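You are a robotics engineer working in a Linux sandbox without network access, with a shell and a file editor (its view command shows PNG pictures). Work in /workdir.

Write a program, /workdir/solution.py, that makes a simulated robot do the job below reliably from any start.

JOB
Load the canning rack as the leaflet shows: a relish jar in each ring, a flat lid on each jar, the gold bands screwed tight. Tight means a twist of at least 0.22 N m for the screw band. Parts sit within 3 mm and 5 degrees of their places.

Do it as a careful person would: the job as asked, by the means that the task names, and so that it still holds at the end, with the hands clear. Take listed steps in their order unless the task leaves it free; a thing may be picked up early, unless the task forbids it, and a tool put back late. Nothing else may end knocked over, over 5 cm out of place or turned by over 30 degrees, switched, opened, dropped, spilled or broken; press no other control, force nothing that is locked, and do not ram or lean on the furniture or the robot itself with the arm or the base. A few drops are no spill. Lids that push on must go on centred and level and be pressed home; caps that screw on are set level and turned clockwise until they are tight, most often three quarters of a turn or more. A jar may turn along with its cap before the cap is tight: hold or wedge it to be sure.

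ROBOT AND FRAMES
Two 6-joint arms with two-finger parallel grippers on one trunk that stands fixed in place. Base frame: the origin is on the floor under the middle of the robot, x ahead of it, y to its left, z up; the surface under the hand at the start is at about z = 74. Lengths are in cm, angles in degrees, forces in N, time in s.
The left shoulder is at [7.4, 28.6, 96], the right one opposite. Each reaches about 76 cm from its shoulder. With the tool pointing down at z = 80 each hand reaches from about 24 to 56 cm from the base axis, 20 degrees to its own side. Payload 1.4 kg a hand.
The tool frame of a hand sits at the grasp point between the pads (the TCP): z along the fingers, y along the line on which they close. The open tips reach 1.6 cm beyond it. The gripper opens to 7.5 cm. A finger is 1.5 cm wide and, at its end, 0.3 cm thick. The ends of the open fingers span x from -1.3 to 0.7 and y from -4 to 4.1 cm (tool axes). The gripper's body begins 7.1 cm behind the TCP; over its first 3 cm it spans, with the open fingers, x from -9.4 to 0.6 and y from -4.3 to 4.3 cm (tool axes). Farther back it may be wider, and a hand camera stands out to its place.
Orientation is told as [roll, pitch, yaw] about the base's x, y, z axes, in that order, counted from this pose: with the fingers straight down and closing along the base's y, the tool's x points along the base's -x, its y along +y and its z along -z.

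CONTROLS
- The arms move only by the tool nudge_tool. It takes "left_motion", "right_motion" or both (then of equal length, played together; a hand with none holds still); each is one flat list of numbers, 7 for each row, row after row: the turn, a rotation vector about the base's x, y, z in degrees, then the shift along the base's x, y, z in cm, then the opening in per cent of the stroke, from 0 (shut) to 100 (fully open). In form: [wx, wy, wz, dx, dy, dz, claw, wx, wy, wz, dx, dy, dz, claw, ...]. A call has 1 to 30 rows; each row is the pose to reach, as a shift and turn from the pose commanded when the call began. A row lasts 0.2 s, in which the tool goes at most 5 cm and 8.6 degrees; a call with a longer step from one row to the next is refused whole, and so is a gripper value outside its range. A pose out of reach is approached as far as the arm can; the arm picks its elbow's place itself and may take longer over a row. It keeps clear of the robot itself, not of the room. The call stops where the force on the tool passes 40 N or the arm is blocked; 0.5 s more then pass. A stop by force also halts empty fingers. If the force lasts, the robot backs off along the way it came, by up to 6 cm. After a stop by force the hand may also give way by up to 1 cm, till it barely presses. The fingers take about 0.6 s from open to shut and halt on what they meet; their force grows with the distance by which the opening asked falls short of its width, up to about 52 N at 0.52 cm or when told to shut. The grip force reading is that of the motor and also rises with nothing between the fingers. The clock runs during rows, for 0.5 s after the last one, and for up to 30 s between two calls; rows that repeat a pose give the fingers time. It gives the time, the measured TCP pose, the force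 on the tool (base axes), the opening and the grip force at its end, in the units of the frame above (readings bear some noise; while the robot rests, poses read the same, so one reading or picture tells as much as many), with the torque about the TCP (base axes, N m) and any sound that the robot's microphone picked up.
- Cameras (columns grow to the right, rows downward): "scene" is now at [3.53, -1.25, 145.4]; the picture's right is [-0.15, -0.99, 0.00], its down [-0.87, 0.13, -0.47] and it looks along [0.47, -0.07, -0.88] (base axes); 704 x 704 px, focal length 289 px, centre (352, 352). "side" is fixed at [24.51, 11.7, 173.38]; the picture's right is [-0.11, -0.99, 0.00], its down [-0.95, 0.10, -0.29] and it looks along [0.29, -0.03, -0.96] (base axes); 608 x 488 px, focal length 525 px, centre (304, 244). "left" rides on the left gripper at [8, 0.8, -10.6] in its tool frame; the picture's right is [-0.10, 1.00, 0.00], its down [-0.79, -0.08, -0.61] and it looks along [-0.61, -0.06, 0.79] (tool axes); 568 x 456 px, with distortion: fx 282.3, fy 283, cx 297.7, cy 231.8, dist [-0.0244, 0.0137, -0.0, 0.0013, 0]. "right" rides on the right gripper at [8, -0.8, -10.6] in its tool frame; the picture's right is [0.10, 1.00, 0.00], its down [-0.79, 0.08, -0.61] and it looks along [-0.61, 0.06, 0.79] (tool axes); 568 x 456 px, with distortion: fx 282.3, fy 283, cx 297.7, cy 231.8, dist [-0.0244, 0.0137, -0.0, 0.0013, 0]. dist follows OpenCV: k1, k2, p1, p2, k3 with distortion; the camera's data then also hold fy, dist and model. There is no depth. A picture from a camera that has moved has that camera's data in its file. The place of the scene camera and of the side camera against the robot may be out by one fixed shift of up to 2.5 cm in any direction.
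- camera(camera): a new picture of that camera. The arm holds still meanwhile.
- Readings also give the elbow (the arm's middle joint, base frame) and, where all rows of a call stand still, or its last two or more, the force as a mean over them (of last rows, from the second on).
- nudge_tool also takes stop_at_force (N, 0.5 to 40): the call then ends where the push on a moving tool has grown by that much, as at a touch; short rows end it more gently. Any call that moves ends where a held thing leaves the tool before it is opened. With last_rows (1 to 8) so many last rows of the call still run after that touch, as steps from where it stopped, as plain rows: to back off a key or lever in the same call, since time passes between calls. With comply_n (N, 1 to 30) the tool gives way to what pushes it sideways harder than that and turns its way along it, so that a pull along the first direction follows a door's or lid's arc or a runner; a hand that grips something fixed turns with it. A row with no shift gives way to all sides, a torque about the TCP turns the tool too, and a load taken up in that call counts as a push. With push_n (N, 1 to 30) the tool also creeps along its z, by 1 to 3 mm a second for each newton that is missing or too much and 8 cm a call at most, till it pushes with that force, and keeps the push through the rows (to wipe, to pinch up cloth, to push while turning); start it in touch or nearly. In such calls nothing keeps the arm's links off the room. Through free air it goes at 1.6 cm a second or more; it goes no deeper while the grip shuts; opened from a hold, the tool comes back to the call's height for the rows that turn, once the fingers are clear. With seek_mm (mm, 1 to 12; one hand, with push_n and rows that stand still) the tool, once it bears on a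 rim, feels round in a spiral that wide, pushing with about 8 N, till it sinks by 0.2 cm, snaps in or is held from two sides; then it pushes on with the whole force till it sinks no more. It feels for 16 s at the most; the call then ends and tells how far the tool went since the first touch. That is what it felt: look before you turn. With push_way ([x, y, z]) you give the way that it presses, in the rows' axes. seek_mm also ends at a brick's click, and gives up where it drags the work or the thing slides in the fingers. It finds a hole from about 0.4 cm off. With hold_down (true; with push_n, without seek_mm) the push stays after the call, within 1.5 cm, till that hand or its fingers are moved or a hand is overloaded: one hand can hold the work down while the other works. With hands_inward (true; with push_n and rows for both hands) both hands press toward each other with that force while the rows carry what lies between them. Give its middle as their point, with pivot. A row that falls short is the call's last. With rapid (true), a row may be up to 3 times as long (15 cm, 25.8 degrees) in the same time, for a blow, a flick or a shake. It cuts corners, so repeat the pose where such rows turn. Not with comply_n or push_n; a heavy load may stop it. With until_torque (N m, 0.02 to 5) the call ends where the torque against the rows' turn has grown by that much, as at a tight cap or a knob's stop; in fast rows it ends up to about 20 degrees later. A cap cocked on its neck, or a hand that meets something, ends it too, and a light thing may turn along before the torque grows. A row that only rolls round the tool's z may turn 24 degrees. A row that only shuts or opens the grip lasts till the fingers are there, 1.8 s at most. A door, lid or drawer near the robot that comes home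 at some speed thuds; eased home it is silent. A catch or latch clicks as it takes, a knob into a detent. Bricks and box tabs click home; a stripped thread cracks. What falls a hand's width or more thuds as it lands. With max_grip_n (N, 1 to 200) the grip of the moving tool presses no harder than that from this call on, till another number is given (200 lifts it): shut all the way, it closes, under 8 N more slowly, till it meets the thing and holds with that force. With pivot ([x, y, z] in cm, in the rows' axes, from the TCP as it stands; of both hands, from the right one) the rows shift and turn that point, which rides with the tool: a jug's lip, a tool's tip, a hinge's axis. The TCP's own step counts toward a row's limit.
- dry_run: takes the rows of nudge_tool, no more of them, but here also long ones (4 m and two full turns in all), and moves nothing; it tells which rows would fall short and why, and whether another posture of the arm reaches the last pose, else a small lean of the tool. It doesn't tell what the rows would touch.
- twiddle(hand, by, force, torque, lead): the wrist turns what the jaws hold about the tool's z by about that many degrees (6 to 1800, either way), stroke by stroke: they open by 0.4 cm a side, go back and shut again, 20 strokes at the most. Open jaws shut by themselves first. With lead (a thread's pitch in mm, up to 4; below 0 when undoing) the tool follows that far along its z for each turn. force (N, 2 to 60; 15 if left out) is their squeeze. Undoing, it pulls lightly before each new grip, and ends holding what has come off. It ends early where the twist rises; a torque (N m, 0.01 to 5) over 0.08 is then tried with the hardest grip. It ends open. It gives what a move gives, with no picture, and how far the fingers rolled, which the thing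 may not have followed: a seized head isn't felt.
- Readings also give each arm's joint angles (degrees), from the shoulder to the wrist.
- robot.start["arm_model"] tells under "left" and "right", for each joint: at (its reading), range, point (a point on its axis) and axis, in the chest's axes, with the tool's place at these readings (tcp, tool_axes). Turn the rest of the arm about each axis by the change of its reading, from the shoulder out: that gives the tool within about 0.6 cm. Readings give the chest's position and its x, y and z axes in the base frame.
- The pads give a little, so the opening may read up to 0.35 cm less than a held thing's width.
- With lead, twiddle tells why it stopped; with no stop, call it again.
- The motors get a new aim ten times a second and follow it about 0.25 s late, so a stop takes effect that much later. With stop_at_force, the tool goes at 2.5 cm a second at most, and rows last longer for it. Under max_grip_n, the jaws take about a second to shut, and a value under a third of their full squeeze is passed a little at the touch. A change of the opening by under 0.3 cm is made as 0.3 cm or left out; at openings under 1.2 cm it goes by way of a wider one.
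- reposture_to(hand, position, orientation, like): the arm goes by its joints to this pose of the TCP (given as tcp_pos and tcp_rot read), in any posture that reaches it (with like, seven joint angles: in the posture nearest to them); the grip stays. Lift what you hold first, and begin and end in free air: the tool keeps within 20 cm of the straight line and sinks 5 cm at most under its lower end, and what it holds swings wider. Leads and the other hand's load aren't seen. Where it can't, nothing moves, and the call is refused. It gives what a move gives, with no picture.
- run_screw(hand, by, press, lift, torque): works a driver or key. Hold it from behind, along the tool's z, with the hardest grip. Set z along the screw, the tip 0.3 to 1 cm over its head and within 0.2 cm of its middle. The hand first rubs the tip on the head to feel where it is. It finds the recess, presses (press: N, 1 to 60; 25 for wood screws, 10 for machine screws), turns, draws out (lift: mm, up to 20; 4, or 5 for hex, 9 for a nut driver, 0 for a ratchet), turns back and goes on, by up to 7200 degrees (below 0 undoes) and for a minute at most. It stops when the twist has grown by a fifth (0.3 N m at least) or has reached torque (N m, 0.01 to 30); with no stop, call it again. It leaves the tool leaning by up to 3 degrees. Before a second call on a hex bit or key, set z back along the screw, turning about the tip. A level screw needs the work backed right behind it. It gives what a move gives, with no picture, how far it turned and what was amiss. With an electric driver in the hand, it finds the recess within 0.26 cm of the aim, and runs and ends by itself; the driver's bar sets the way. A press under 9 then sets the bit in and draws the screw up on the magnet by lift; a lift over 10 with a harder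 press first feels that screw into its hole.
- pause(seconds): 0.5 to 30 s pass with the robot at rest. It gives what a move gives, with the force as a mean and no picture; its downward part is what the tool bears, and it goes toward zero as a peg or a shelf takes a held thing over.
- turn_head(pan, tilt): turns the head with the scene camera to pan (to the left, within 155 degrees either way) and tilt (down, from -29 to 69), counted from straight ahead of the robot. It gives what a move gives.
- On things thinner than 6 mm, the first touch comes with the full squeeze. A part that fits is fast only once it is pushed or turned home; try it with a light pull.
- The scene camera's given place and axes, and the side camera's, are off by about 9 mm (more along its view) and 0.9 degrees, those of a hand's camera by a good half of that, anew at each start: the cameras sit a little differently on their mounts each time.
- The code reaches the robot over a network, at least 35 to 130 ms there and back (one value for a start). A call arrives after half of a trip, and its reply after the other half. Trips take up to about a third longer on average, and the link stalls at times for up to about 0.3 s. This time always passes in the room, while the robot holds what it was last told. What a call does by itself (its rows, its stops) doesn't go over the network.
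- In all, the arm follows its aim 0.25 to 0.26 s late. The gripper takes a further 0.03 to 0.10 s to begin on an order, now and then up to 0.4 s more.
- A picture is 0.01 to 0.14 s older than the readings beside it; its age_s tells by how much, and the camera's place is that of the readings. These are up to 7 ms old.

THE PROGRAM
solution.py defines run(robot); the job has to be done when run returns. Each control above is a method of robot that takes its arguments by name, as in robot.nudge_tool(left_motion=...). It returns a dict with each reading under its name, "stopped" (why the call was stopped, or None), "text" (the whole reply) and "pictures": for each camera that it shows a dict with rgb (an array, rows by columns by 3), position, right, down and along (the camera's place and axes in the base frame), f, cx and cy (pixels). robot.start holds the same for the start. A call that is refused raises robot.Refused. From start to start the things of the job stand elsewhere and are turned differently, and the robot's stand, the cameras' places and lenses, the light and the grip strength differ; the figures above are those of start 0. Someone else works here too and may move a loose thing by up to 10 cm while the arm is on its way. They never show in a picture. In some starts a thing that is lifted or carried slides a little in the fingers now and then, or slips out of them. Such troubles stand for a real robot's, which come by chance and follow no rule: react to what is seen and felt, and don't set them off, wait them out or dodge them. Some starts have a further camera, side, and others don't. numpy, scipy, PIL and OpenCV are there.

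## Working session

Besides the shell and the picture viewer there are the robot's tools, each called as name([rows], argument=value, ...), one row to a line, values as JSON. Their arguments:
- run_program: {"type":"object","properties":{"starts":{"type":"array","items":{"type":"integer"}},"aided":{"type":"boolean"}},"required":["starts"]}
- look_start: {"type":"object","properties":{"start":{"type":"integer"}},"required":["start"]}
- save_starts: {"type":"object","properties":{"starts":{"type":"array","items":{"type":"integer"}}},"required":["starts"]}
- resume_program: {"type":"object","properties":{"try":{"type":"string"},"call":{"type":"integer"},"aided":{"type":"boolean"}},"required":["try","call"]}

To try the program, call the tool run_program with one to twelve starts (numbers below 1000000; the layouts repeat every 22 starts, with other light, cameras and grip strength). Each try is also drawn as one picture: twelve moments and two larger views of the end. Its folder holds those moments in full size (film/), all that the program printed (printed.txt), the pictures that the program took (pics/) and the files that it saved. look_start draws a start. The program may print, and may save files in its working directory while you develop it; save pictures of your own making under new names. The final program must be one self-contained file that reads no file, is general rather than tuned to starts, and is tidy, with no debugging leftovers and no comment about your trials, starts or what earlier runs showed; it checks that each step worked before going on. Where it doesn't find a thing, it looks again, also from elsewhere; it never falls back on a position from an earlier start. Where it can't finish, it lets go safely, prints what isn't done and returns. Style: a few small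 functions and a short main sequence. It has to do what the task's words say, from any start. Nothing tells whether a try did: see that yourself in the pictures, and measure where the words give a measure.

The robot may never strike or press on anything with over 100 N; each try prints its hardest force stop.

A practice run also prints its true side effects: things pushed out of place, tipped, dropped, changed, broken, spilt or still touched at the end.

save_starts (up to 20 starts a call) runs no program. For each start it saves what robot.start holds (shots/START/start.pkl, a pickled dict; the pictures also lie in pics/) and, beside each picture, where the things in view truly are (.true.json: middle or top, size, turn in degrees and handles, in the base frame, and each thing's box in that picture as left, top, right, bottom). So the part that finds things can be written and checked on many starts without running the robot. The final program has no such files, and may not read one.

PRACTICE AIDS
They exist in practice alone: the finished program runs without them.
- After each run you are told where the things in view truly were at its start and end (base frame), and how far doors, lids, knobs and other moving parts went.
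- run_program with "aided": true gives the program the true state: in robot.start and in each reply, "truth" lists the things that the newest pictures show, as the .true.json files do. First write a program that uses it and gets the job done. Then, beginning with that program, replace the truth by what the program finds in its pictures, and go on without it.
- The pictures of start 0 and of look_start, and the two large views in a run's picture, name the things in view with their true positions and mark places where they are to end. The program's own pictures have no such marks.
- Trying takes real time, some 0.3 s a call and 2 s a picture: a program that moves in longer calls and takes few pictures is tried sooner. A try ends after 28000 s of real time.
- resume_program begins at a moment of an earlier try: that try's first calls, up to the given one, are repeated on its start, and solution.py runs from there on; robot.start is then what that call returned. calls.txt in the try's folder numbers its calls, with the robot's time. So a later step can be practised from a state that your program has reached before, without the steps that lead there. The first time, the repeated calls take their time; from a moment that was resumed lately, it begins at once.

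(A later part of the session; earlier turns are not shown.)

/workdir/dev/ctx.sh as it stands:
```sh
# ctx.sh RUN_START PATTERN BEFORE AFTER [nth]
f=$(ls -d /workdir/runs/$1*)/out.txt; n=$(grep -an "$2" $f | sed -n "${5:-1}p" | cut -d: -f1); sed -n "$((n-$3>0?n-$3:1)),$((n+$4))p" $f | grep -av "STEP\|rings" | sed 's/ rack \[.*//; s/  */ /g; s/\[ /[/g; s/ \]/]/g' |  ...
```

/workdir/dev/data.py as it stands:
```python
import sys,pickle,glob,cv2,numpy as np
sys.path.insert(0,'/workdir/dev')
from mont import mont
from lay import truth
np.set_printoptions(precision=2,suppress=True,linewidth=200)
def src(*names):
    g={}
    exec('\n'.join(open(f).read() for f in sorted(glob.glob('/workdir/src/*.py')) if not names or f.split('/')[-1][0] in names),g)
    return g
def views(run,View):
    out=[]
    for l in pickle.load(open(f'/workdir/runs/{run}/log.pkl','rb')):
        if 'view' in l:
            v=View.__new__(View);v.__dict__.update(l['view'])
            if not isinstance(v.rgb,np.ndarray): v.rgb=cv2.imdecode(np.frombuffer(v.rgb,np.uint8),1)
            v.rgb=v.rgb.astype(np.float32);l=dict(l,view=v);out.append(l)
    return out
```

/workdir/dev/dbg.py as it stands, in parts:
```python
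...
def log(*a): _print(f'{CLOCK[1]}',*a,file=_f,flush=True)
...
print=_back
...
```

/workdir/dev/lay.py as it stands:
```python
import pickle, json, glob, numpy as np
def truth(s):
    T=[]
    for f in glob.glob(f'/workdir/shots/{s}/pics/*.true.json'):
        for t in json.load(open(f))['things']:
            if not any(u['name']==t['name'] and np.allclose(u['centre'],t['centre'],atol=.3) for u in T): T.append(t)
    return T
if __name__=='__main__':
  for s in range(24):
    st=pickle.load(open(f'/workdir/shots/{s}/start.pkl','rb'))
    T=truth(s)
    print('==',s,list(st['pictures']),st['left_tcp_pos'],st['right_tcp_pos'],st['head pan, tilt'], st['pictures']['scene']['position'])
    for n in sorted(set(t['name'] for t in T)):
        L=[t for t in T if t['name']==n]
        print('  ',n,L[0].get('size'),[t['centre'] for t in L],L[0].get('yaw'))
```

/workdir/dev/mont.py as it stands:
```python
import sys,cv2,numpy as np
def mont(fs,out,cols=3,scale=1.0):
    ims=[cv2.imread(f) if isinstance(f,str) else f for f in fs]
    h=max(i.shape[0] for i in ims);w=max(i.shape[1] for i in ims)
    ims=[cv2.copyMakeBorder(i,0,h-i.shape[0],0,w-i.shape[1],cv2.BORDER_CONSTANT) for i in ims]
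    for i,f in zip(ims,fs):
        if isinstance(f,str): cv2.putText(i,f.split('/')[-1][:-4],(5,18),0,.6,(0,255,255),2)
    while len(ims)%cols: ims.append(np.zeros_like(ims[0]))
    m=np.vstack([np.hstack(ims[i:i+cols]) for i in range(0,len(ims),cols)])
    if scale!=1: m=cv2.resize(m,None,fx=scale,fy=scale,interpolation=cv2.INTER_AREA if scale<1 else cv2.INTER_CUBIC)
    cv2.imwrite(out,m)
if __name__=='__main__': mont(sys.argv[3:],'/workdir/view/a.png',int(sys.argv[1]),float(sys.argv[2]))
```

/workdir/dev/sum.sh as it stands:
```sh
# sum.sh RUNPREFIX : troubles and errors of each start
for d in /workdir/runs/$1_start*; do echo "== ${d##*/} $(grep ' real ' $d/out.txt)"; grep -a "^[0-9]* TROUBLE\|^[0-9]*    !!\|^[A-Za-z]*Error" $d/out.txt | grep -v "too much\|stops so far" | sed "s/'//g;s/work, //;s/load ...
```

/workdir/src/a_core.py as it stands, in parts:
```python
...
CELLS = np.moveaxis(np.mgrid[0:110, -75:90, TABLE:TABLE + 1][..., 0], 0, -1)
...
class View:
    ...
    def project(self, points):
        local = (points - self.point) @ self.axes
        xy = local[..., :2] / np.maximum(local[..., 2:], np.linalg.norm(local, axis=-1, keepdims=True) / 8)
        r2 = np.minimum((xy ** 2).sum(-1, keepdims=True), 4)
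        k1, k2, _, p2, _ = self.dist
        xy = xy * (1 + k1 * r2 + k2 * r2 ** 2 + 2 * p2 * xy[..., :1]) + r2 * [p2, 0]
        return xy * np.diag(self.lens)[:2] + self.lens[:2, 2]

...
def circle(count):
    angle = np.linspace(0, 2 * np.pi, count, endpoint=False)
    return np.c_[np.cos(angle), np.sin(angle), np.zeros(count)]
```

```bash
cd /workdir; sh dev/sum.sh 042 200; for f in runs/042*/out.txt; do grep -a " END\|SAID" $f | sed 's/ y-*[0-9]* t[0-9]*//g; s/ rack .*//; s/  */ /g' | cut -c1-110; done
```

```text
== 042_start44 855 real 3089
88    !! stopped in row 8 (left hand): the held thing left the tool; the commanded pose is now the measured one stopped in row 8 (left hand): the held thing left the tool; the commanded pose is now th
88 TROUBLE the left arm stopped: stopped in row 8 (left hand): the held thing left the tool; the commanded pose is now the measured one @ [set_down, travel, follow, send]
226 TROUBLE the rack is not where it should be @ [seat_band, bring_over]
294 TROUBLE the rack is not where it should be @ [seat_band, bring_over]
362 TROUBLE the lid does not lie on its jar @ [recover, mend_ring, centre_lid]
415 TROUBLE the rack is not where it should be @ [seat_band, bring_over]
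662 TROUBLE the band does not go over the neck of its jar @ [seat_band, start_band]
754 TROUBLE the band does not go over the neck of its jar @ [seat_band, start_band]
854 TROUBLE the band does not go over the neck of its jar @ [seat_band, start_band]
== 042_start50 359 real 1175
232    !! None heard: thud, thud
239 TROUBLE the lid is not where it was @ [find_again]
288 TROUBLE no loose lid is to be seen @ [recover, survey]
337 TROUBLE no loose lid is to be seen @ [recover, survey]
== 042_start56 655 real 2382
34 TROUBLE the jar is not where it was @ [find_again]
199 TROUBLE no hand can get at a lid @ [next_move]
== 042_start58 527 real 1810
85 TROUBLE the jar is not where it was @ [find_again]
228 TROUBLE the rack is not where it should be @ [seat_lid, bring_over]
418 TROUBLE the jar has no lid @ [seat_band, bring_over]
471 TROUBLE no loose lid is to be seen @ [recover, survey]
515 TROUBLE no loose lid is to be seen @ [recover, survey]
== 042_start59 786 real 2800
180 TROUBLE the lid is not where it was @ [find_again]
== 042_start63 337 real 1110
133 TROUBLE something holds the right hand back @ [seat_lid, centre_lid, approach, settle]
137    !! None right hand out of reach, approached as far as the arm can: row 1 (row 1: the arm cant take that pose from this posture; short by 2.1 cm and 0.0 degrees)
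205    !! None heard: thud, thud
211 TROUBLE the lid is not where it was @ [find_again]
261 TROUBLE no loose lid is to be seen @ [recover, survey]
311 TROUBLE no loose lid is to be seen @ [recover, survey]
== 042_start64 722 real 2634
== 042_start65 732 real 3056
377 TROUBLE the band does not go over the neck of its jar @ [seat_band, start_band]
855 END 0 3 jar [0.04 0. 0. ] lid [ 0. 0. -0.] band [0. 0. 0.]
855 END 1 2 jar [0.2 0.04 0. ] lid [ 0.1 0. -0. ] band [ 0.2 -0.6 1.3]
855 END 2 2 jar [0.16 0.1 0. ]
855 END 3 3 jar [-0.1 0.16 0. ] lid [ 0.1 0. -0. ] band [0. 0. 0.]
359 END 0 1 jar [0.04 0.24 0. ]
359 END 1 2 jar [ 0.06 -0.26 0. ] lid [ 0. 0. -0.]
359 END 2 2 jar [ 0.26 -0.14 0. ] lid [ 0. 0. -0.]
359 END 3 2 jar [ 0.14 -0.14 0. ] lid [-0.1 0. -0. ]
655 END 0 4 jar [-0.06 -0.22 0. ] lid [ 0. 0. -0.] band [0. 0. 0.]
655 END 1 4 jar [-0.08 -0.06 0. ] lid [ 0. 0. -0.] band [0. 0. 0.]
655 END 2 4 jar [-0.04 -0.08 0. ] lid [ 0. -0.1 -0. ] band [0. 0. 0.]
655 END 3 4 jar [-0.12 0.06 0. ] lid [ 0. -0.1 -0. ] band [0. 0. 0.]
527 END 0 2 jar [0.18 0.33 0. ] lid [ 0. 0. -0.]
527 END 1 1 jar [-0.03 0.08 0. ]
527 END 2 3 jar [ 0.02 -0.13 0. ] lid [ 0. 0. -0.] band [0. 0. 0.]
527 END 3 3 jar [ 0.23 -0.08 0. ] lid [ 0. 0. -0.] band [0. 0. 0.]
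786 END 0 4 jar [-0.24 0.1 0. ] lid [ 0. 0. -0.] band [0. 0. 0.]
786 END 1 4 jar [ 0. -0.14 0. ] lid [-0.1 -0.1 -0. ] band [0. 0. 0.]
786 END 2 4 jar [-0.06 0. 0. ] lid [ 0. 0. -0.] band [0. 0. 0.]
786 END 3 4 jar [0. 0.04 0. ] lid [ 0. 0.1 -0. ] band [0. 0. 0.]
337 END 0 2 jar [ 0.03 -0.24 0. ] lid [-0.1 0.1 -0. ]
337 END 1 1 jar [ 0.04 -0.07 0. ]
337 END 2 2 jar [ 0.07 -0.16 0. ] lid [ 0. 0.1 -0. ]
337 END 3 2 jar [-0.24 -0.03 0. ] lid [ 0. 0. -0.]
722 END 0 4 jar [0. 0.04 0. ] lid [ 0. 0.1 -0. ] band [0. 0. 0.]
722 END 1 4 jar [-0.14 -0.1 0. ] lid [ 0. 0. -0.] band [0. 0. 0.]
722 END 2 4 jar [ 0.1 -0.24 0. ] lid [ 0.1 0. -0. ] band [0. 0. 0.]
722 END 3 4 jar [ 0.14 -0.3 0. ] lid [ 0.1 0. -0. ] band [0. 0. 0.]
732 END 0 4 jar [-0.1 0.03 0. ] lid [ 0. 0. -0.] band [0. 0. 0.]
732 END 1 4 jar [-0.13 0.1 0. ] lid [ 0.1 0. -0. ] band [0. 0. 0.]
732 END 2 4 jar [-0.1 0.07 0. ] lid [ 0. 0.1 -0. ] band [0. 0. 0.]
732 END 3 4 jar [-0.07 0.1 0. ] lid [ 0. 0. -0.] band [0. 0. 0.]
```

```bash
cd /workdir; sh dev/ctx.sh 042_start50 "thud" 8 4; sh dev/ctx.sh 042_start63 "thud" 5 2; cd dev; cat > t68.py <<'E'
from data import *
globals().update(src())
ims=[]
for run in sys.argv[1:]:
    S=pickle.load(open(f'/workdir/runs/{run}/states.pkl','rb'));k=sorted(S)[4];B=pickle.loads(S[k])[2]
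    v=[l for l in views(run,View) if l['tag']=='scene'][2]['view']
    im=np.clip(v.rgb[...,::-1]*1.2,0,255).astype(np.uint8).copy()
    for m,c in((abs(B['table']-6)<.6,(0,255,0)),(abs(B['table'])<1.1,(0,0,255)),(B['wood']&(np.indices(B['wood'].shape).sum(0)%2==0)&(np.indices(B['wood'].shape)[0]%2==0),(255,255,0))):
        for p in v.project(CELLS[m]): cv2.circle(im,tuple(p.astype(int)),1,c,-1)
    ims.append(im[150:600,80:660])
mont(ims,'/workdir/view/a.png',2)
E
python3 t68.py 042_start50 042_start63
```

```text
215 relish 0.02
215 SEATED jar [0.06 -0.26 0.] y48 t0 lid [0. 0. -0.] y-143 t0
215 NEXT lid [19. -15.72 76.2] r p0 h-2 c7.4 ring 0
218 note#49 l(19,-16)0.9 [0, 1, 4]
218 plan r p0 h-2 c7.2 -> None
224 shut w5.01 trim[-0.11 -0.15 -0.02]
225 SETDOWN [27. 9. 74.] 61.69924423399363
232 !! None heard: thud, thud
233 NEXT lid [27. 9. 74.] l p20 h-65 c0.2 ring 0
237 note#51 [0, 1, 4]
239 note#52 [0, 1, 4]
188 NEXT lid [21.21 -16.48 76.2] r p0 h22 c6.7 ring 1
191 note#49 l(21,-16)0.9 [0, 1, 4]
191 plan r p0 h21 c6.8 -> None
197 shut w4.94 trim[-0.41 0.09 -0.5]
198 SETDOWN [27. 9. 74.] 61.69924423399363
205 !! None heard: thud, thud
206 NEXT lid [27. 9. 74.] r p20 h62 c0.0 ring 1
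```

View /workdir/view/a.png

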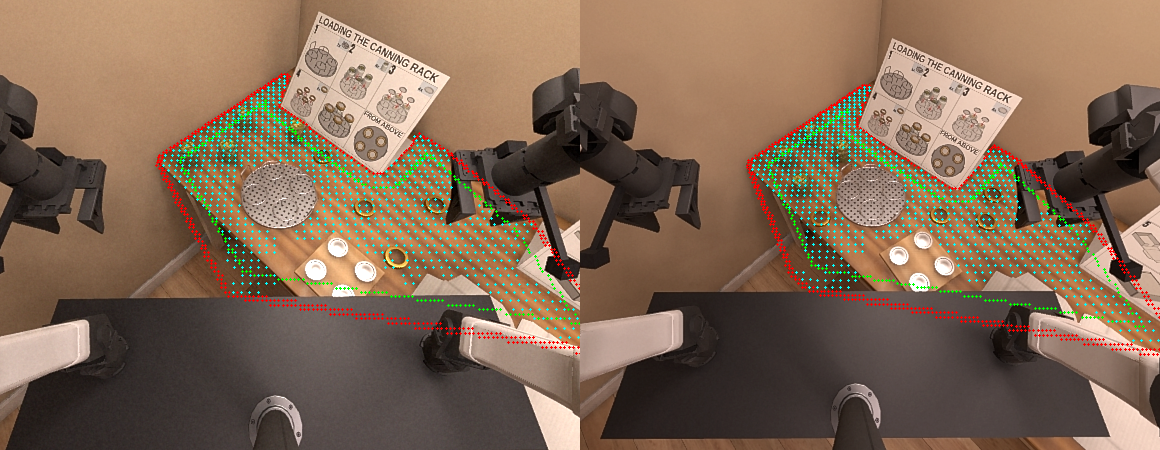

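```bash
cd /workdir; awk '$1>=205 && $1<=330' runs/042_start58/out.txt | grep -av "STEP\|rings\|felt\|swing\|shut w5.7" | sed 's/ y-*[0-9]* t/ t/g; s/  */ /g; s/\[ /[/g; s/ \]/]/g' | cut -c1-140 | head -90
```

```text
207 sight#50 True err [1.1 0.24 0.06] 0.2
207 fit#50 jar moved [0.22 0.01 -0.01] s0.51 err [1.13 0.29 0.04] t0
207 over: held [0.3 -0.01 1.36] target-ring [0.22 0.01 7.65]
207 line_up lag-0.09
210 fit#51 lid moved [0.02 -0.05 0.02] s0.72 err [1.2 0.27 0.06] t0
210 fit#51 body moved [-0.03 0.03 -0.02] s0.53 err [1.1 0.32 0.04] t0
212 fit#52 lid moved [0.02 -0.07 0.04] s0.71 err [1.19 0.16 -0.03] t0
212 fit#52 body moved [0.02 -0.01 -0.05] s0.50 err [1.12 0.31 0.] t0
214 fit#53 lid moved [0.02 -0.06 0.03] s0.72 err [1.2 0.22 0.02] t1
214 fit#53 body moved [0.01 0.01 -0.11] s0.49 err [1.13 0.32 -0.05] t0
214 lined jar [0.21 -0.06 0.] t0 lid [-0.2 0.1 0.5] t1 rack [48.6 7.4] -88
217 fit#54 body moved [0.17 -0.11 0.04] s0.51 err [1.3 0.21 -0.01] t0
217 fit#54 lid moved [0.06 -0.09 -0.01] s0.78 err [1.36 0.12 -0.03] t0
217 relish 0.04
217 SEATED jar [0.21 -0.06 0.] t0 lid [0. 0. -0.] t0 rack [48.6 7.4] -88
217 NEXT lid [31.54 -25.9 76.21] l p40 h-105 c7.3 ring 0
221 note#55 l(31,-26)1.3 [0, 1, 4]
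221 plan l p40 h-106 c7.3 -> l p40 h50 c5.0
223 fit#56 lid moved [0.2 0.11 0.04] s0.93 err [1.46 -0.06 -0.01] t0
225 shut w5.01 trim[0. 0. 0.]
228 sight#57 True err [2.84 7.76 -0.16] -0.1
228 TROUBLE the rack is not where it should be @ ['work', 'load_next', 'seat_lid', 'bring_over']
231 SETDOWN [45. -3. 74.] -40.23635830927382
232 lag [2.35 -1.85 3.48] lid {'speed': 10, 'rest': 2}
233 lag [2.39 -1.95 3.96] lid {'speed': 3, 'rest': 2}
234 lag [2.4 -1.97 4.54] lid {'speed': 3, 'rest': 2}
236 lag [2.24 -2.18 2.6] None {'speed': 6, 'rest': 3}
239 sight#58 True err [1.26 0.17 -0.06] -0.5
241 relish 0.9
241 READ 0 (1, None) jar [0.18 0.03 0.] t0 rack [46.4 10.] -102
243 note#60 l(47,-5)1.0 b(49,-11)0.8 b(60,-30)0.8 b(50,-23)0.9 [0, 1, 4]
243 RECOVERED [1, 2, 2, 2]
243 NEXT lid [46.71 -5.41 74.] r p40 h111 c2.1 ring 0
246 note#61 l(47,-6)1.2 b(36,-4)1.2 b(49,-11)1.2 [0, 1, 4]
246 plan r p40 h111 c2.1 -> r p40 h80 c7.5
248 fit#62 lid moved [0.02 0.01 -0.06] s0.62 err [1.25 0.18 -0.1] t0
253 shut w4.95 trim[-0.24 0.25 -0.8]
256 sight#63 False err [1.26 0.17 -0.06] -0.5
256 fit#63 jar moved [-0.07 0.18 0.02] s0.40 err [1.06 0.35 -0.04] t0
256 over: held [0.18 -0. 1.98] target-ring [-0.07 0.18 7.65]
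256 line_up lag-0.04
259 fit#64 lid moved [0.02 0.17 -0.03] s0.70 err [1.27 0.35 -0.04] t0
259 fit#64 body moved [0.16 0.37 0.01] s0.28 err [1.22 0.72 -0.05] t0
261 fit#65 lid moved [0.02 0.12 -0.03] s0.69 err [1.3 0.3 -0.05] t0
261 fit#65 body moved [0.15 0.28 0.06] s0.28 err [1.2 0.64 0.01] t0
261 lined jar [0.18 0.03 0.] t0 lid [-0.3 0.1 0.6] t0 rack [46.4 10.] -102
264 fit#66 body moved [0.22 -0.23 0.07] s0.27 err [1.27 0.12 0.02] t0
264 fit#66 lid moved [-0.07 0.22 0.01] s0.68 err [1.19 0.47 -0.14] t3
269 shut w5.07 trim[0. 0. 0.]
272 fit#67 body moved [0.06 0.13 0.07] s0.42 err [1.12 0.18 0.01] t0
272 fit#67 lid moved [0.07 0.01 -0.02] s0.78 err [1.19 0.19 -0.01] t0
272 relish 0.04
272 SEATED jar [0.18 0.33 0.] t0 lid [0. 0. -0.] t0 rack [46.4 10.] -102
272 NEXT band [36.13 -4.37 74.] l p25 h-49 c0.2 ring 2
276 note#68 b(36,-4)1.3 b(49,-11)1.3 [0, 0, 4]
276 plan l p25 h-49 c0.2 -> l p25 h16 c5.2
278 fit#69 band moved [0.19 0.04 -0.08] s0.99 err [1.45 0.18 -0.08] t0
281 shut w5.67 trim[0.08 -0.06 -0.05]
284 sight#70 True err [1.53 0.41 0.01] 0.1
284 fit#70 lid moved [0.17 -0.02 -0.01] s0.72 err [1.49 0.43 -0.] t0
284 relish 0.02
284 over: held [0.74 0.01 1.77] target-ring [0.17 -0.02 6.7]
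284 line_up lag-0.07
287 fit#71 band moved [-0.08 -0.01 0.04] s0.87 err [1.38 0.33 -0.07] t0
287 fit#71 body moved [-0.14 -0.06 0.03] s0.56 err [1.46 0.37 0.04] t0
292 fit#72 band moved [-0.08 -0. 0.04] s0.88 err [1.37 0.2 -0.05] t0
292 fit#72 body moved [-0.08 -0.13 -0.] s0.54 err [1.38 0.24 0.01] t0
294 fit#73 band moved [-0.07 -0. 0.04] s0.88 err [1.39 0.19 -0.13] t0
294 fit#73 body moved [0.03 -0.02 -0.03] s0.57 err [1.4 0.22 -0.02] t0
294 lined jar [0.12 -0.03 0.] t0 lid [0.1 0. -0.] t0 band [0.1 0.1 1.9] t0 rack [46.4 10.] -102
296 started lag-0.78 jar [-0.08 0.17 0.] t1 lid [0.1 0. -0.] t1 band [0.1 0. 0.5] t1 rack [46.4 10.] -102
```

```bash
cd /workdir; awk '$1>=386 && $1<=440' runs/042_start58/out.txt | grep -av "STEP\|rings\|felt\|swing\|shut w5.7" | sed 's/ y-*[0-9]* t/ t/g; s/  */ /g; s/\[ /[/g; s/ \]/]/g' | cut -c1-140 | head -30; cd dev; python3 - <<'E'
from data import *
L=pickle.load(open('/workdir/runs/042_start58/log.pkl','rb'))
last=None
for i,l in enumerate(L):
    t=sorted((round(t['centre'][0]),round(t['centre'][1]),round(t['centre'][2]),t['tilt']) for t in l['truth'] if t['name']=='flat lid')
    if i>53 and t!=last: print(i,l['call'],l['tag'],t)
    last=t
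E
python3 ov.py full 042_start58 57 58
```

```text
406 fit#84 band moved [0.14 -0.16 -0.49] s0.86 err [1.44 0.16 -0.11] t0
406 fit#84 body moved [-0.1 -1.03 0.09] s0.52 err [1.2 -0.71 0.06] t0
406 SEATED jar [0.23 -0.08 0.] t0 lid [0. 0. -0.] t0 band [0. 0. 0.] t0 rack [46.4 10.] -102
406 NEXT band [50.67 -23.28 74.] r p25 h9 c0.2 ring 1
410 note#85 b(51,-23)1.4 b(61,-30)1.4 [0, 0, 2]
410 plan r p25 h9 c0.2 -> r p25 h95 c5.0
412 fit#86 band moved [0.09 -0.21 -0.15] s0.89 err [1.51 0.07 -0.15] t0
418 sight#87 True err [1.11 0.21 0.03] -0.1
418 fit#87 lid moved [-0.19 -0.33 0.01] s0.41 err [-8.45 2.01 0.04] t0
418 relish 0.88
418 TROUBLE the jar has no lid @ ['work', 'load_next', 'seat_band', 'bring_over']
421 SETDOWN [30. 15. 74.] 61.92751306414704
432 sight#88 True err [1.24 0.21 0.01] -0.5
434 relish 0.92
434 READ 1 (1, None) jar [-0.03 0.08 0.] t0 rack [46.4 10.] -102
436 note#90 b(30,15)1.1 b(60,-30)0.8 [0, 0, 2]
438 note#91 b(60,-30)0.8 b(30,15)1.1 [0, 0, 2]
54 217 centre_lid [(30, -26, 76, 0), (44, 2, 83, 0), (53, 12, 83, 0), (54, 3, 83, 0)]
57 228 bring_over [(44, 2, 83, 0), (44, 12, 88, 1), (53, 12, 83, 0), (54, 3, 83, 0)]
58 239 view_rack [(37, 12, 75, 180), (46, -6, 74, 0), (50, 4, 83, 0), (52, 14, 83, 0)]
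63 256 bring_over [(37, 12, 75, 180), (43, 16, 88, 0), (50, 4, 83, 0), (52, 14, 83, 0)]
64 259 line_up [(37, 12, 75, 180), (43, 16, 83, 0), (50, 4, 83, 0), (52, 14, 83, 0)]
66 264 centre_lid [(37, 12, 75, 180), (43, 16, 83, 3), (50, 4, 83, 0), (52, 14, 83, 0)]
67 272 centre_lid [(37, 12, 75, 180), (43, 16, 83, 0), (50, 4, 83, 0), (52, 14, 83, 0)]
```

View /workdir/view/a.png

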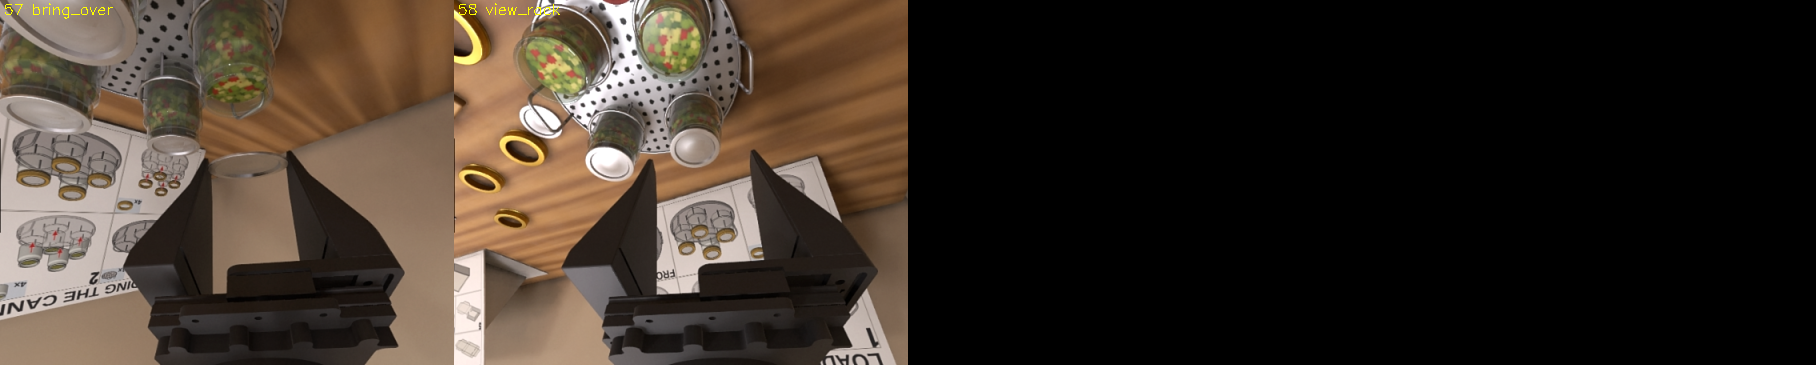

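```bash
cd /workdir; wc -l src/*.py; cat src/g_skills.py | head -420
```

```text
  153 src/a_core.py
  160 src/b_vision.py
  103 src/c_rack.py
  200 src/d_arm.py
  112 src/e_bench.py
  182 src/f_plan.py
  617 src/g_skills.py
 1527 total


# ---------------------------------------------------------------- looking about

FIELD = grid(np.array([45.0, 10, 0]), 70, 0.45)


class Head:
    """The scene camera; its place is put right once the rack's is known."""

    def __init__(self, robot):
        self.robot, self.error = robot, np.zeros(3)

    def look(self):
        view = View(self.robot.camera(camera="scene")["pictures"]["scene"])
        view.point = view.point + self.error
        return view

    def find_rack(self):
        for pan, tilt in ((0, 60), (25, 55), (-25, 55), (0, 45)):
            self.robot.turn_head(pan=pan, tilt=tilt)
            view = self.look()
            for centre in spot(view, "rack", FIELD[::3] + UP * PLATE, 1):
                return view, centre
        raise Trouble("the rack is not to be seen")


def park(arm, bench, aside=False):
    point, axes = (PARK - [0, 19, 0], aim(-90 * arm.side, 10)) if aside else (PARK, aim(0, 10))
    if span(arm.goal[0], point * [1, arm.side, 1]) > 3:
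        travel(arm, bench, point * [1, arm.side, 1], axes, rest=2)
        if np.linalg.norm(arm.pose[0] - arm.goal[0]) > 0.9:
            arm.begin()


def look_down(arm, bench, point, heading, pitch=20, height=19):
    """A picture of a point from a hand above it; from the side, if the point lies close to the robot's ledge."""
    heading = np.copysign(85, arm.bearing(point)) if point[0] < 29 and abs(heading) < 70 else heading
    axes = aim(heading, pitch)
    camera = point + spin(heading) @ [-height * np.tan(np.radians(pitch + 14)), 0, height]
    travel(arm, bench, bench.nearest_free(arm, camera - axes @ arm.mount, axes), axes, rest=3)
    return arm.look()


def learn_arms(arms, bench):
    """Lets each hand view the rack from several sides and fits the arms to that; returns the rack's pose."""
    views = []
    for arm in arms:
        own, arm.sightings = [], []
        for swing, pitch, height in ((55, 15, 21), (0, 5, 25), (0, 35, 17), (-55, 15, 21), (-65, 45, 15)):
            own.append(look_down(arm, bench, bench.centre, arm.bearing(bench.centre) + swing * arm.side, pitch, height))
            seen = bench.sight(own[-1])
            if seen:
                arm.sightings.append((*own[-1].read, *seen))
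                views.append((own[-1], seen))
        park(arm, bench)
        arm.find_mount(own)
    if min(len(arm.sightings) for arm in arms) < 3:
        raise Trouble("the hands do not see the rack")
    centre, yaw, misfits = calibrate(arms, bench.centre)
    if misfits.max() > 8:
        raise Trouble("the rack has moved")
    for view, seen in views:
        view.point, view.axes = centre + spin(yaw) @ seen[0], spin(yaw) @ seen[1]
    return centre, max((yaw, yaw + 90), key=lambda turn: sum(handle_marks(view, centre, turn) for view, _ in views))


def note_parts(view, bench, cells):
    """Brings the list of loose parts up to date from a picture; returns those that it shows."""
    free = map_coordinates(bench.table, (cells - CELLS[0, 0]).T[:2], order=0) > -8
    for peg in bench.pegs:
        free |= span(cells, peg) < 13.5
    cells = cells[free & (span(cells, bench.centre) > 11)] * [1, 1, 0]
    for ring in np.flatnonzero(bench.held):
        blank(view, bench.ring(ring), 3.5, 8.5)
    found = {}
    for kind, levels in (("band", [TABLE]), ("jar", [TABLE]), ("lid", [PEG, TABLE])):
        if kind == "lid":
            blank(view, bench.centre, 11, 0)
        found[kind] = spot(view, kind, np.vstack([cells + UP * level for level in levels]), bench.wanted(kind))
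        unseen = [foot for foot in bench.loose[kind] if all(span(foot, other) > 4.5 for other in found[kind])]
        bench.loose[kind] = (found[kind] + sorted(unseen, key=view.shows))[:bench.wanted(kind)]
    bench.map_room()
    return found


def survey(head, arms, bench, kind):
    """Looks for the loose parts from the head, then with a hand out of its view, then from the hands."""
    for aside in (None, *arms):
        for arm in arms:
            park(arm, bench, arm is aside)
        note_parts(head.look(), bench, FIELD[np.all([span(FIELD, ghost) > 3 for ghost in bench.ghosts + [FIELD[0]]], axis=0)])
        if len(bench.loose[kind]) == bench.wanted(kind):
            break
    points = sorted(CELLS[::15, ::15][bench.table[::15, ::15] > 2], key=lambda point: span(point, bench.centre))
    for point in bench.pegs[:kind == "lid"] + points[:12]:
        if not bench.loose[kind]:
            arm, other = sorted(arms, key=lambda arm: span(point, arm.shoulder))
            park(other, bench)
            note_parts(look_down(arm, bench, point, arm.bearing(point), 15, 24), bench, grid(point, 20, 0.3))
    if not bench.loose[kind]:
        bench.ghosts = []
        raise Trouble(f"no loose {kind} is to be seen")


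def refit(view, kind, guess, radius, doubt=0.25):
    foot, score = fit(view, kind, guess, radius, doubt)
    if score < SHARP[kind]:
        raise Trouble(f"the {kind} is not where it should be")
    return foot


def refit_level(view, kind, guess, radius):
    """The same for a part whose height is known."""
    return np.r_[refit(view, kind, guess, radius, 0.04)[:2], guess[2]]


def seat_on_jar(view, kind, guess):
    """Where a lid or band belongs, judged by the body of its jar if that shows well enough."""
    foot, score = fit(view, "body", guess - UP * SEAT[kind], 0.8, 0.2)
    return foot + UP * SEAT[kind] if score > 0.33 else guess


# ---------------------------------------------------------------- picking up and putting down

def stand_off(plan, foot):
    axes = aim(plan.heading, plan.pitch)
    return hand_at(foot, plan.grip, axes) - axes[:, 2] * STAND_OFF, axes


def approach(plan, foot):
    """From standing off, moves the open jaws round a part."""
    axes = aim(plan.heading, plan.pitch)
    plan.arm.follow([stand_off(plan, foot), (hand_at(foot, plan.grip, axes), axes)], speed=4, rest=2)
    plan.arm.settle()


def grasp(plan, foot):
    approach(plan, foot)
    shut(plan.arm, plan.grip)


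def shut(arm, grip):
    arm.jaws(0, grip.force)
    if abs(arm.width - grip.width) > 0.4:
        raise Trouble(f"the {arm.name} hand has no proper hold (width {arm.width} cm)")


def let_go(arm, claw):
    arm.jaws(claw)
    arm.load = None
    arm.move(arm.goal[0] - arm.goal[1][:, 2] * STAND_OFF, speed=6, rest=3)


def find_again(bench, kind, foot, plan):
    """Looks at a loose part from close by, if need be from two sides; returns where it stands now."""
    arm = plan.arm
    arm.jaws(plan.grip.claw)
    for heading in (plan.heading, arm.bearing(foot) - np.copysign(50, plan.heading - arm.bearing(foot))):
        found = note_parts(look_down(arm, bench, foot, heading), bench, grid(foot, 16, 0.3))[kind]
        for other in found:
            if span(other, foot) < 4.5:
                return other
    bench.loose[kind] = [other for other in bench.loose[kind] if other is not foot]
    bench.ghosts.append(foot)
    raise Trouble(f"the {kind} is not where it was")


def pick_up(bench, kind, foot, plan):
    arm = plan.arm
    bench.failures.append((foot, plan))
    travel(arm, bench, *stand_off(plan, foot), rest=2)
    arm.settle(0.25)
    view = arm.look()
    foot = foot if hidden(view.point, foot) else refit(view, kind, foot, 1.5)
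    grasp(plan, foot)
    bench.failures.pop()
    bench.loose[kind] = [other for other in bench.loose[kind] if span(other, foot) > 2.5]
    arm.load = kind, (foot - arm.pose[0]) @ arm.pose[1] * [1, 0, 1], plan
    point, axes = arm.goal
    if kind == "lid" and foot[2] > PEG - 0.6:
        bench.pegs.append(foot)
    point = point + UP * 1.5 - axes[:, 2] * [1, 1, 0] * (kind == "jar")
    arm.follow([(point, axes), (np.maximum(point, [LEDGE[0] + 6, -np.inf, 0]), axes)], speed=5)


def lag(arm):
    return arm.pose[0][2] - arm.goal[0][2]


def set_down(arm, bench):
    """Stands what the hand holds on a free part of the table, feeling for it, since the load may have slid."""
    kind, held, plan = arm.load
    foot, heading = free_spot(bench, kind, plan)
    axes, gap = aim(heading, plan.pitch), 1.4 + SIZE[kind][1] / 3
    travel(arm, bench, foot + UP * gap - axes @ held, axes, rest=2)
    free = lag(arm)
    for _ in np.arange(0, gap + 1, 0.6):
        arm.rise(-0.6, speed=3, rest=2)
        if lag(arm) > free + 0.5:
            break
    let_go(arm, plan.grip.claw)
    bench.loose[kind].append(foot)


def find_load(arm, view):
    """Notes where the load sits in the hand, for it may have slid down between the fingers."""
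    kind, held, plan = arm.load
    point, axes = view.tool
    guesses = point + axes @ held - np.outer(np.arange(0, SIZE[kind][1] / 3, 0.4), UP)
    guess, _ = max((fit(view, kind, guess, 0.6, 0.2) for guess in guesses), key=lambda found: found[1])
    arm.load = kind, (refit(view, kind, guess, 0.4) - point) @ axes, plan


def bring_over(arm, bench, ring, plan):
    """Holds the load over its ring and looks at both; returns where the load's foot is to go."""
    (kind, held, _), axes = arm.load, aim(plan.heading, plan.pitch)
    travel(arm, bench, bench.ring(ring) + UP * (SEAT[kind] + hover(kind, plan.pitch)) - axes @ held, axes, rest=2)
    arm.settle(0.25)
    view, before = arm.look(), bench.ring(ring)
    find_load(arm, view)
    if not bench.sight(view) and kind == "jar" or span(bench.ring(ring), before) > 2.5:
        raise Trouble("the rack is not where it should be")
    foot = bench.ring(ring)
    if kind != "jar":
        under = KINDS[KINDS.index(kind) - 1]
        foot[:2] = refit_level(view, under, foot + UP * SEAT[under], 1.5)[:2]
    if kind == "band" and uncovered(view, foot + UP * SEAT["lid"]):
        raise Trouble("the jar has no lid")
    return foot + UP * SEAT[kind]


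def lower(arm, foot, gap):
    """Lowers the load till it is exactly over foot, with a gap left."""
    point, axes = foot - arm.goal[1] @ arm.load[1], arm.goal[1]
    corner = max(gap, min(arm.goal[0][2] - point[2], 4))
    arm.follow([(point + UP * corner, axes), (point + UP * gap, axes)], speed=5, rest=2)
    arm.settle()


def line_up(arm, guess, gap):
    """Brings a lid or band close over its jar and lines the two up by sight; returns where its foot is to go."""
    (kind, held, plan), foot = arm.load, guess
    for within in (0.12, 0.15, 0.18, 0.2, 0.2):
        lower(arm, foot, gap)
        view = arm.look()
        point, axes = view.tool
        load, foot = refit(view, kind, point + axes @ held, 0.6), seat_on_jar(view, kind, np.r_[foot[:2], guess[2]])
        arm.load = kind, (load - point) @ axes, plan
        if span(foot, load) < within and load[2] - foot[2] < gap + 0.2:
            break
    return foot


def seat_jar(arm, bench, ring, plan):
    for _ in range(3):
        lower(arm, bring_over(arm, bench, ring, plan), 3.7)
        arm.rise(-3.8, speed=3, rest=2)
        if lag(arm) < 0.8:
            return let_go(arm, BODY.claw)
    raise Trouble("the jar does not go into its ring")


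def swing(arm, foot, grip, pitch, start, end, **options):
    """Turns the hand about the upright axis through foot."""
    headings = np.linspace(start, end, int(abs(end - start) / 6) + 2)
    arm.follow([(hand_at(foot, grip, axes), axes) for axes in aim(headings, pitch)], **options)


def seat_lid(arm, bench, ring, plan):
    """Lets the lid go just above its jar, where the fingertips stay clear of the rim."""
    foot = line_up(arm, bring_over(arm, bench, ring, plan), 0.65)
    let_go(arm, BAND.claw)
    centre_lid(bench, foot, plan)


def centre_lid(bench, foot, plan):
    """While the lid lies off centre, nudges it home by shutting the jaws lightly on the neck of its jar."""
    arm = plan.arm
    headings = np.array(stroke(arm, bench, foot, plan.pitch) or [plan.heading])
    for within in (0.2, 0.2, 0.22, 0.25, 0.3, 0.35):
        view = arm.look()
        foot = seat_on_jar(view, "lid", foot)
        offset = refit_level(view, "lid", foot, 2) - foot
        if np.linalg.norm(offset) < within and not uncovered(view, foot):
            return
        plan = plan._replace(grip=RIM, heading=headings[np.argmax(abs(aim(headings, 0)[..., 1] @ offset))])
        arm.jaws(RIM.claw)
        travel(arm, bench, *stand_off(plan, foot + offset / 2))
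        approach(plan, foot + offset / 2)
        arm.move(arm.goal[0] - offset / 2, speed=1)
        shut(arm, RIM)
        let_go(arm, BAND.claw)
    raise Trouble("the lid does not lie on its jar")


def feel_round(arm, radius, press):
    """Takes the hand round a small level circle and back, pressing down."""
    point, axes = arm.goal
    steps = [*circle(12), circle(12)[0], 0]
    arm.follow([(point + step * radius, axes) for step in steps], speed=1, rest=2, press=press)


def start_band(arm, guess):
    """Rests the band on the lid and feels round in widening circles till it drops over the neck; returns its seat."""
    for _ in range(4):
        foot = line_up(arm, guess, 1.75)
        arm.move(foot + UP * 1.25 - arm.goal[1] @ arm.load[1], speed=1.5)
        for radius in (0.06, 0.18, 0.3, 0.42, 0.54):
            feel_round(arm, radius, 0.95 / arm.give())
            if lag(arm) < -0.45:
                return foot
        guess = foot + UP * lag(arm)
    raise Trouble("the band does not go over the neck of its jar")


def seat_band(arm, bench, ring, plan):
    """Sets the band on its jar and runs it down the thread, stroke by stroke."""
    start, end = plan.heading, stroke(arm, bench, bench.ring(ring) + UP * SEAT["band"], plan.pitch)[-1]
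    foot = start_band(arm, bring_over(arm, bench, ring, plan))
    grip, arm.load = BAND._replace(pad=arm.load[1], height=0), None
    for turned in np.arange(0, 600, start - end):
        level = foot + UP * max(0.5 - turned / 900, 0)
        if turned:
            arm.jaws(BAND.claw)
            grip = BAND
            swing(arm, level, grip, plan.pitch, end, start, speed=15)
            arm.settle(0.15)
            shut(arm, grip)
        arm.move(hand_at(level, grip, arm.goal[1]), speed=2, press=5)
        swing(arm, level, grip, plan.pitch, start, end, speed=15, press=5)
        arm.move(arm.goal[0])
    let_go(arm, BAND.claw)
    view = arm.look()
    if refit(view, "band", foot + UP * 0.4, 0.8, 0.5)[2] > seat_on_jar(view, "band", foot)[2] + 0.7:
        raise Trouble("the band has not gone down")


def load_next(head, arms, bench):
    """Takes the next part to its place on the rack, or nearer if it is out of easy reach."""
    kind = KINDS[min(bench.held)]
    if not bench.loose[kind]:
        survey(head, arms, bench, kind)
    seats = {ring: ways_to_seat(arms, bench, kind, ring) for ring in range(4) if bench.held[ring] == min(bench.held)}
    for ring in seats:
        far = min(span(bench.ring(ring), arm.shoulder) for arm in arms) > 58
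        if not seats[ring] or far and kind != "jar" and bench.slides < 2:
            return slide_rack(arms, bench, *place_to_tighten(arms, bench, ring))
    index, plan, ring = next_move(arms, bench, kind, seats)
    arm = plan.arm
    park(arms[arms[0] is arm], bench)
    foot = find_again(bench, kind, bench.loose[kind][index], plan)
    plan, seat = plan_for(arm, bench, kind, foot, ring)
    pick_up(bench, kind, foot, plan)
    if seat is None:
        return set_down(arm, bench)
    bench.focus = ring
    {"jar": seat_jar, "lid": seat_lid, "band": seat_band}[kind](arm, bench, ring, seat)
    bench.held[ring], bench.focus = bench.held[ring] + 1, None


# ---------------------------------------------------------------- tightening

def face_band(bench, plan, guess):
    """Looks over the other jars at a band and stands off it with the open hand; returns where it sits."""
    arm, (point, axes) = plan.arm, stand_off(plan, guess)
    arm.jaws(plan.grip.claw)
    travel(arm, bench, point + UP * 5, axes, rest=3)
    foot = refit(arm.look(), "band", guess, 1.5)
    arm.move(*stand_off(plan, foot), speed=6)
    return foot


def face_jar(bench, plan, guess):
    """Brings the open hand in from far back to stand off a closed jar; returns where that stands."""
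    arm, (point, axes) = plan.arm, stand_off(plan, guess)
    backs, turns = point - np.outer([6.5, 4.5, 2.5, 0], axes[:, 2]), np.array([axes] * 4)
    free = np.minimum(arm.reaches(backs, turns), bench.clearance(backs, turns, plan.grip.claw, guess) - 0.5) > 0
    arm.jaws(plan.grip.claw)
    travel(arm, bench, backs[np.argmax(free | [0, 0, 0, 1])], axes)
    arm.move(point, speed=6, rest=2)
    arm.settle(0.25)
    return refit(arm.look(), "closed", guess, 1.5, 0.4)


def twist_band(plan, foot):
    """One short stroke on a band, step by step; returns the twist met, or None if the jaws shut on the other hand."""
    arm, headings, twist = plan.arm, plan.heading + np.array([6.5, 4.5, 1.5, -1.5, -4.5]), None
    swing(arm, foot, TURN, plan.pitch, plan.heading + wrap(heading_of(arm.goal[1]) - plan.heading), headings[0], speed=4)
    swing(arm, foot, TURN, plan.pitch, *headings[:2], speed=2, rest=2)
    idle = arm.twist
    arm.jaws(0, TURN.force)
    if arm.width < TURN.width - 0.4:
        raise Trouble("the turning hand has no proper hold")
    if arm.width < TURN.width + 0.25:
        for start, end in zip(headings[1:], headings[2:]):
            swing(arm, foot, TURN, plan.pitch, start, end, speed=2, rest=2)
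            twist = arm.twist - idle
            if twist > TIGHT:
                break
    arm.jaws(TURN.claw)
    return twist


def tighten(bench, ring, hold, turn):
    """One hand holds the jar while the other, facing it, turns the band till two strokes in a row find it tight."""
    park(turn.arm, bench)
    view_rack(hold.arm, bench)
    park(hold.arm, bench)
    band = face_band(bench, turn, bench.ring(ring) + UP * SEAT["band"])
    grasp(hold, face_jar(bench, hold, bench.ring(ring)))
    approach(turn, band)
    firm = 0
    for _ in range(50):
        twist = twist_band(turn, band)
        if twist is None:
            band = band - spin(turn.heading) @ [0.22, 0, 0]
        else:
            firm = firm + 1 if twist > TIGHT else 0
        if firm == 2:
```

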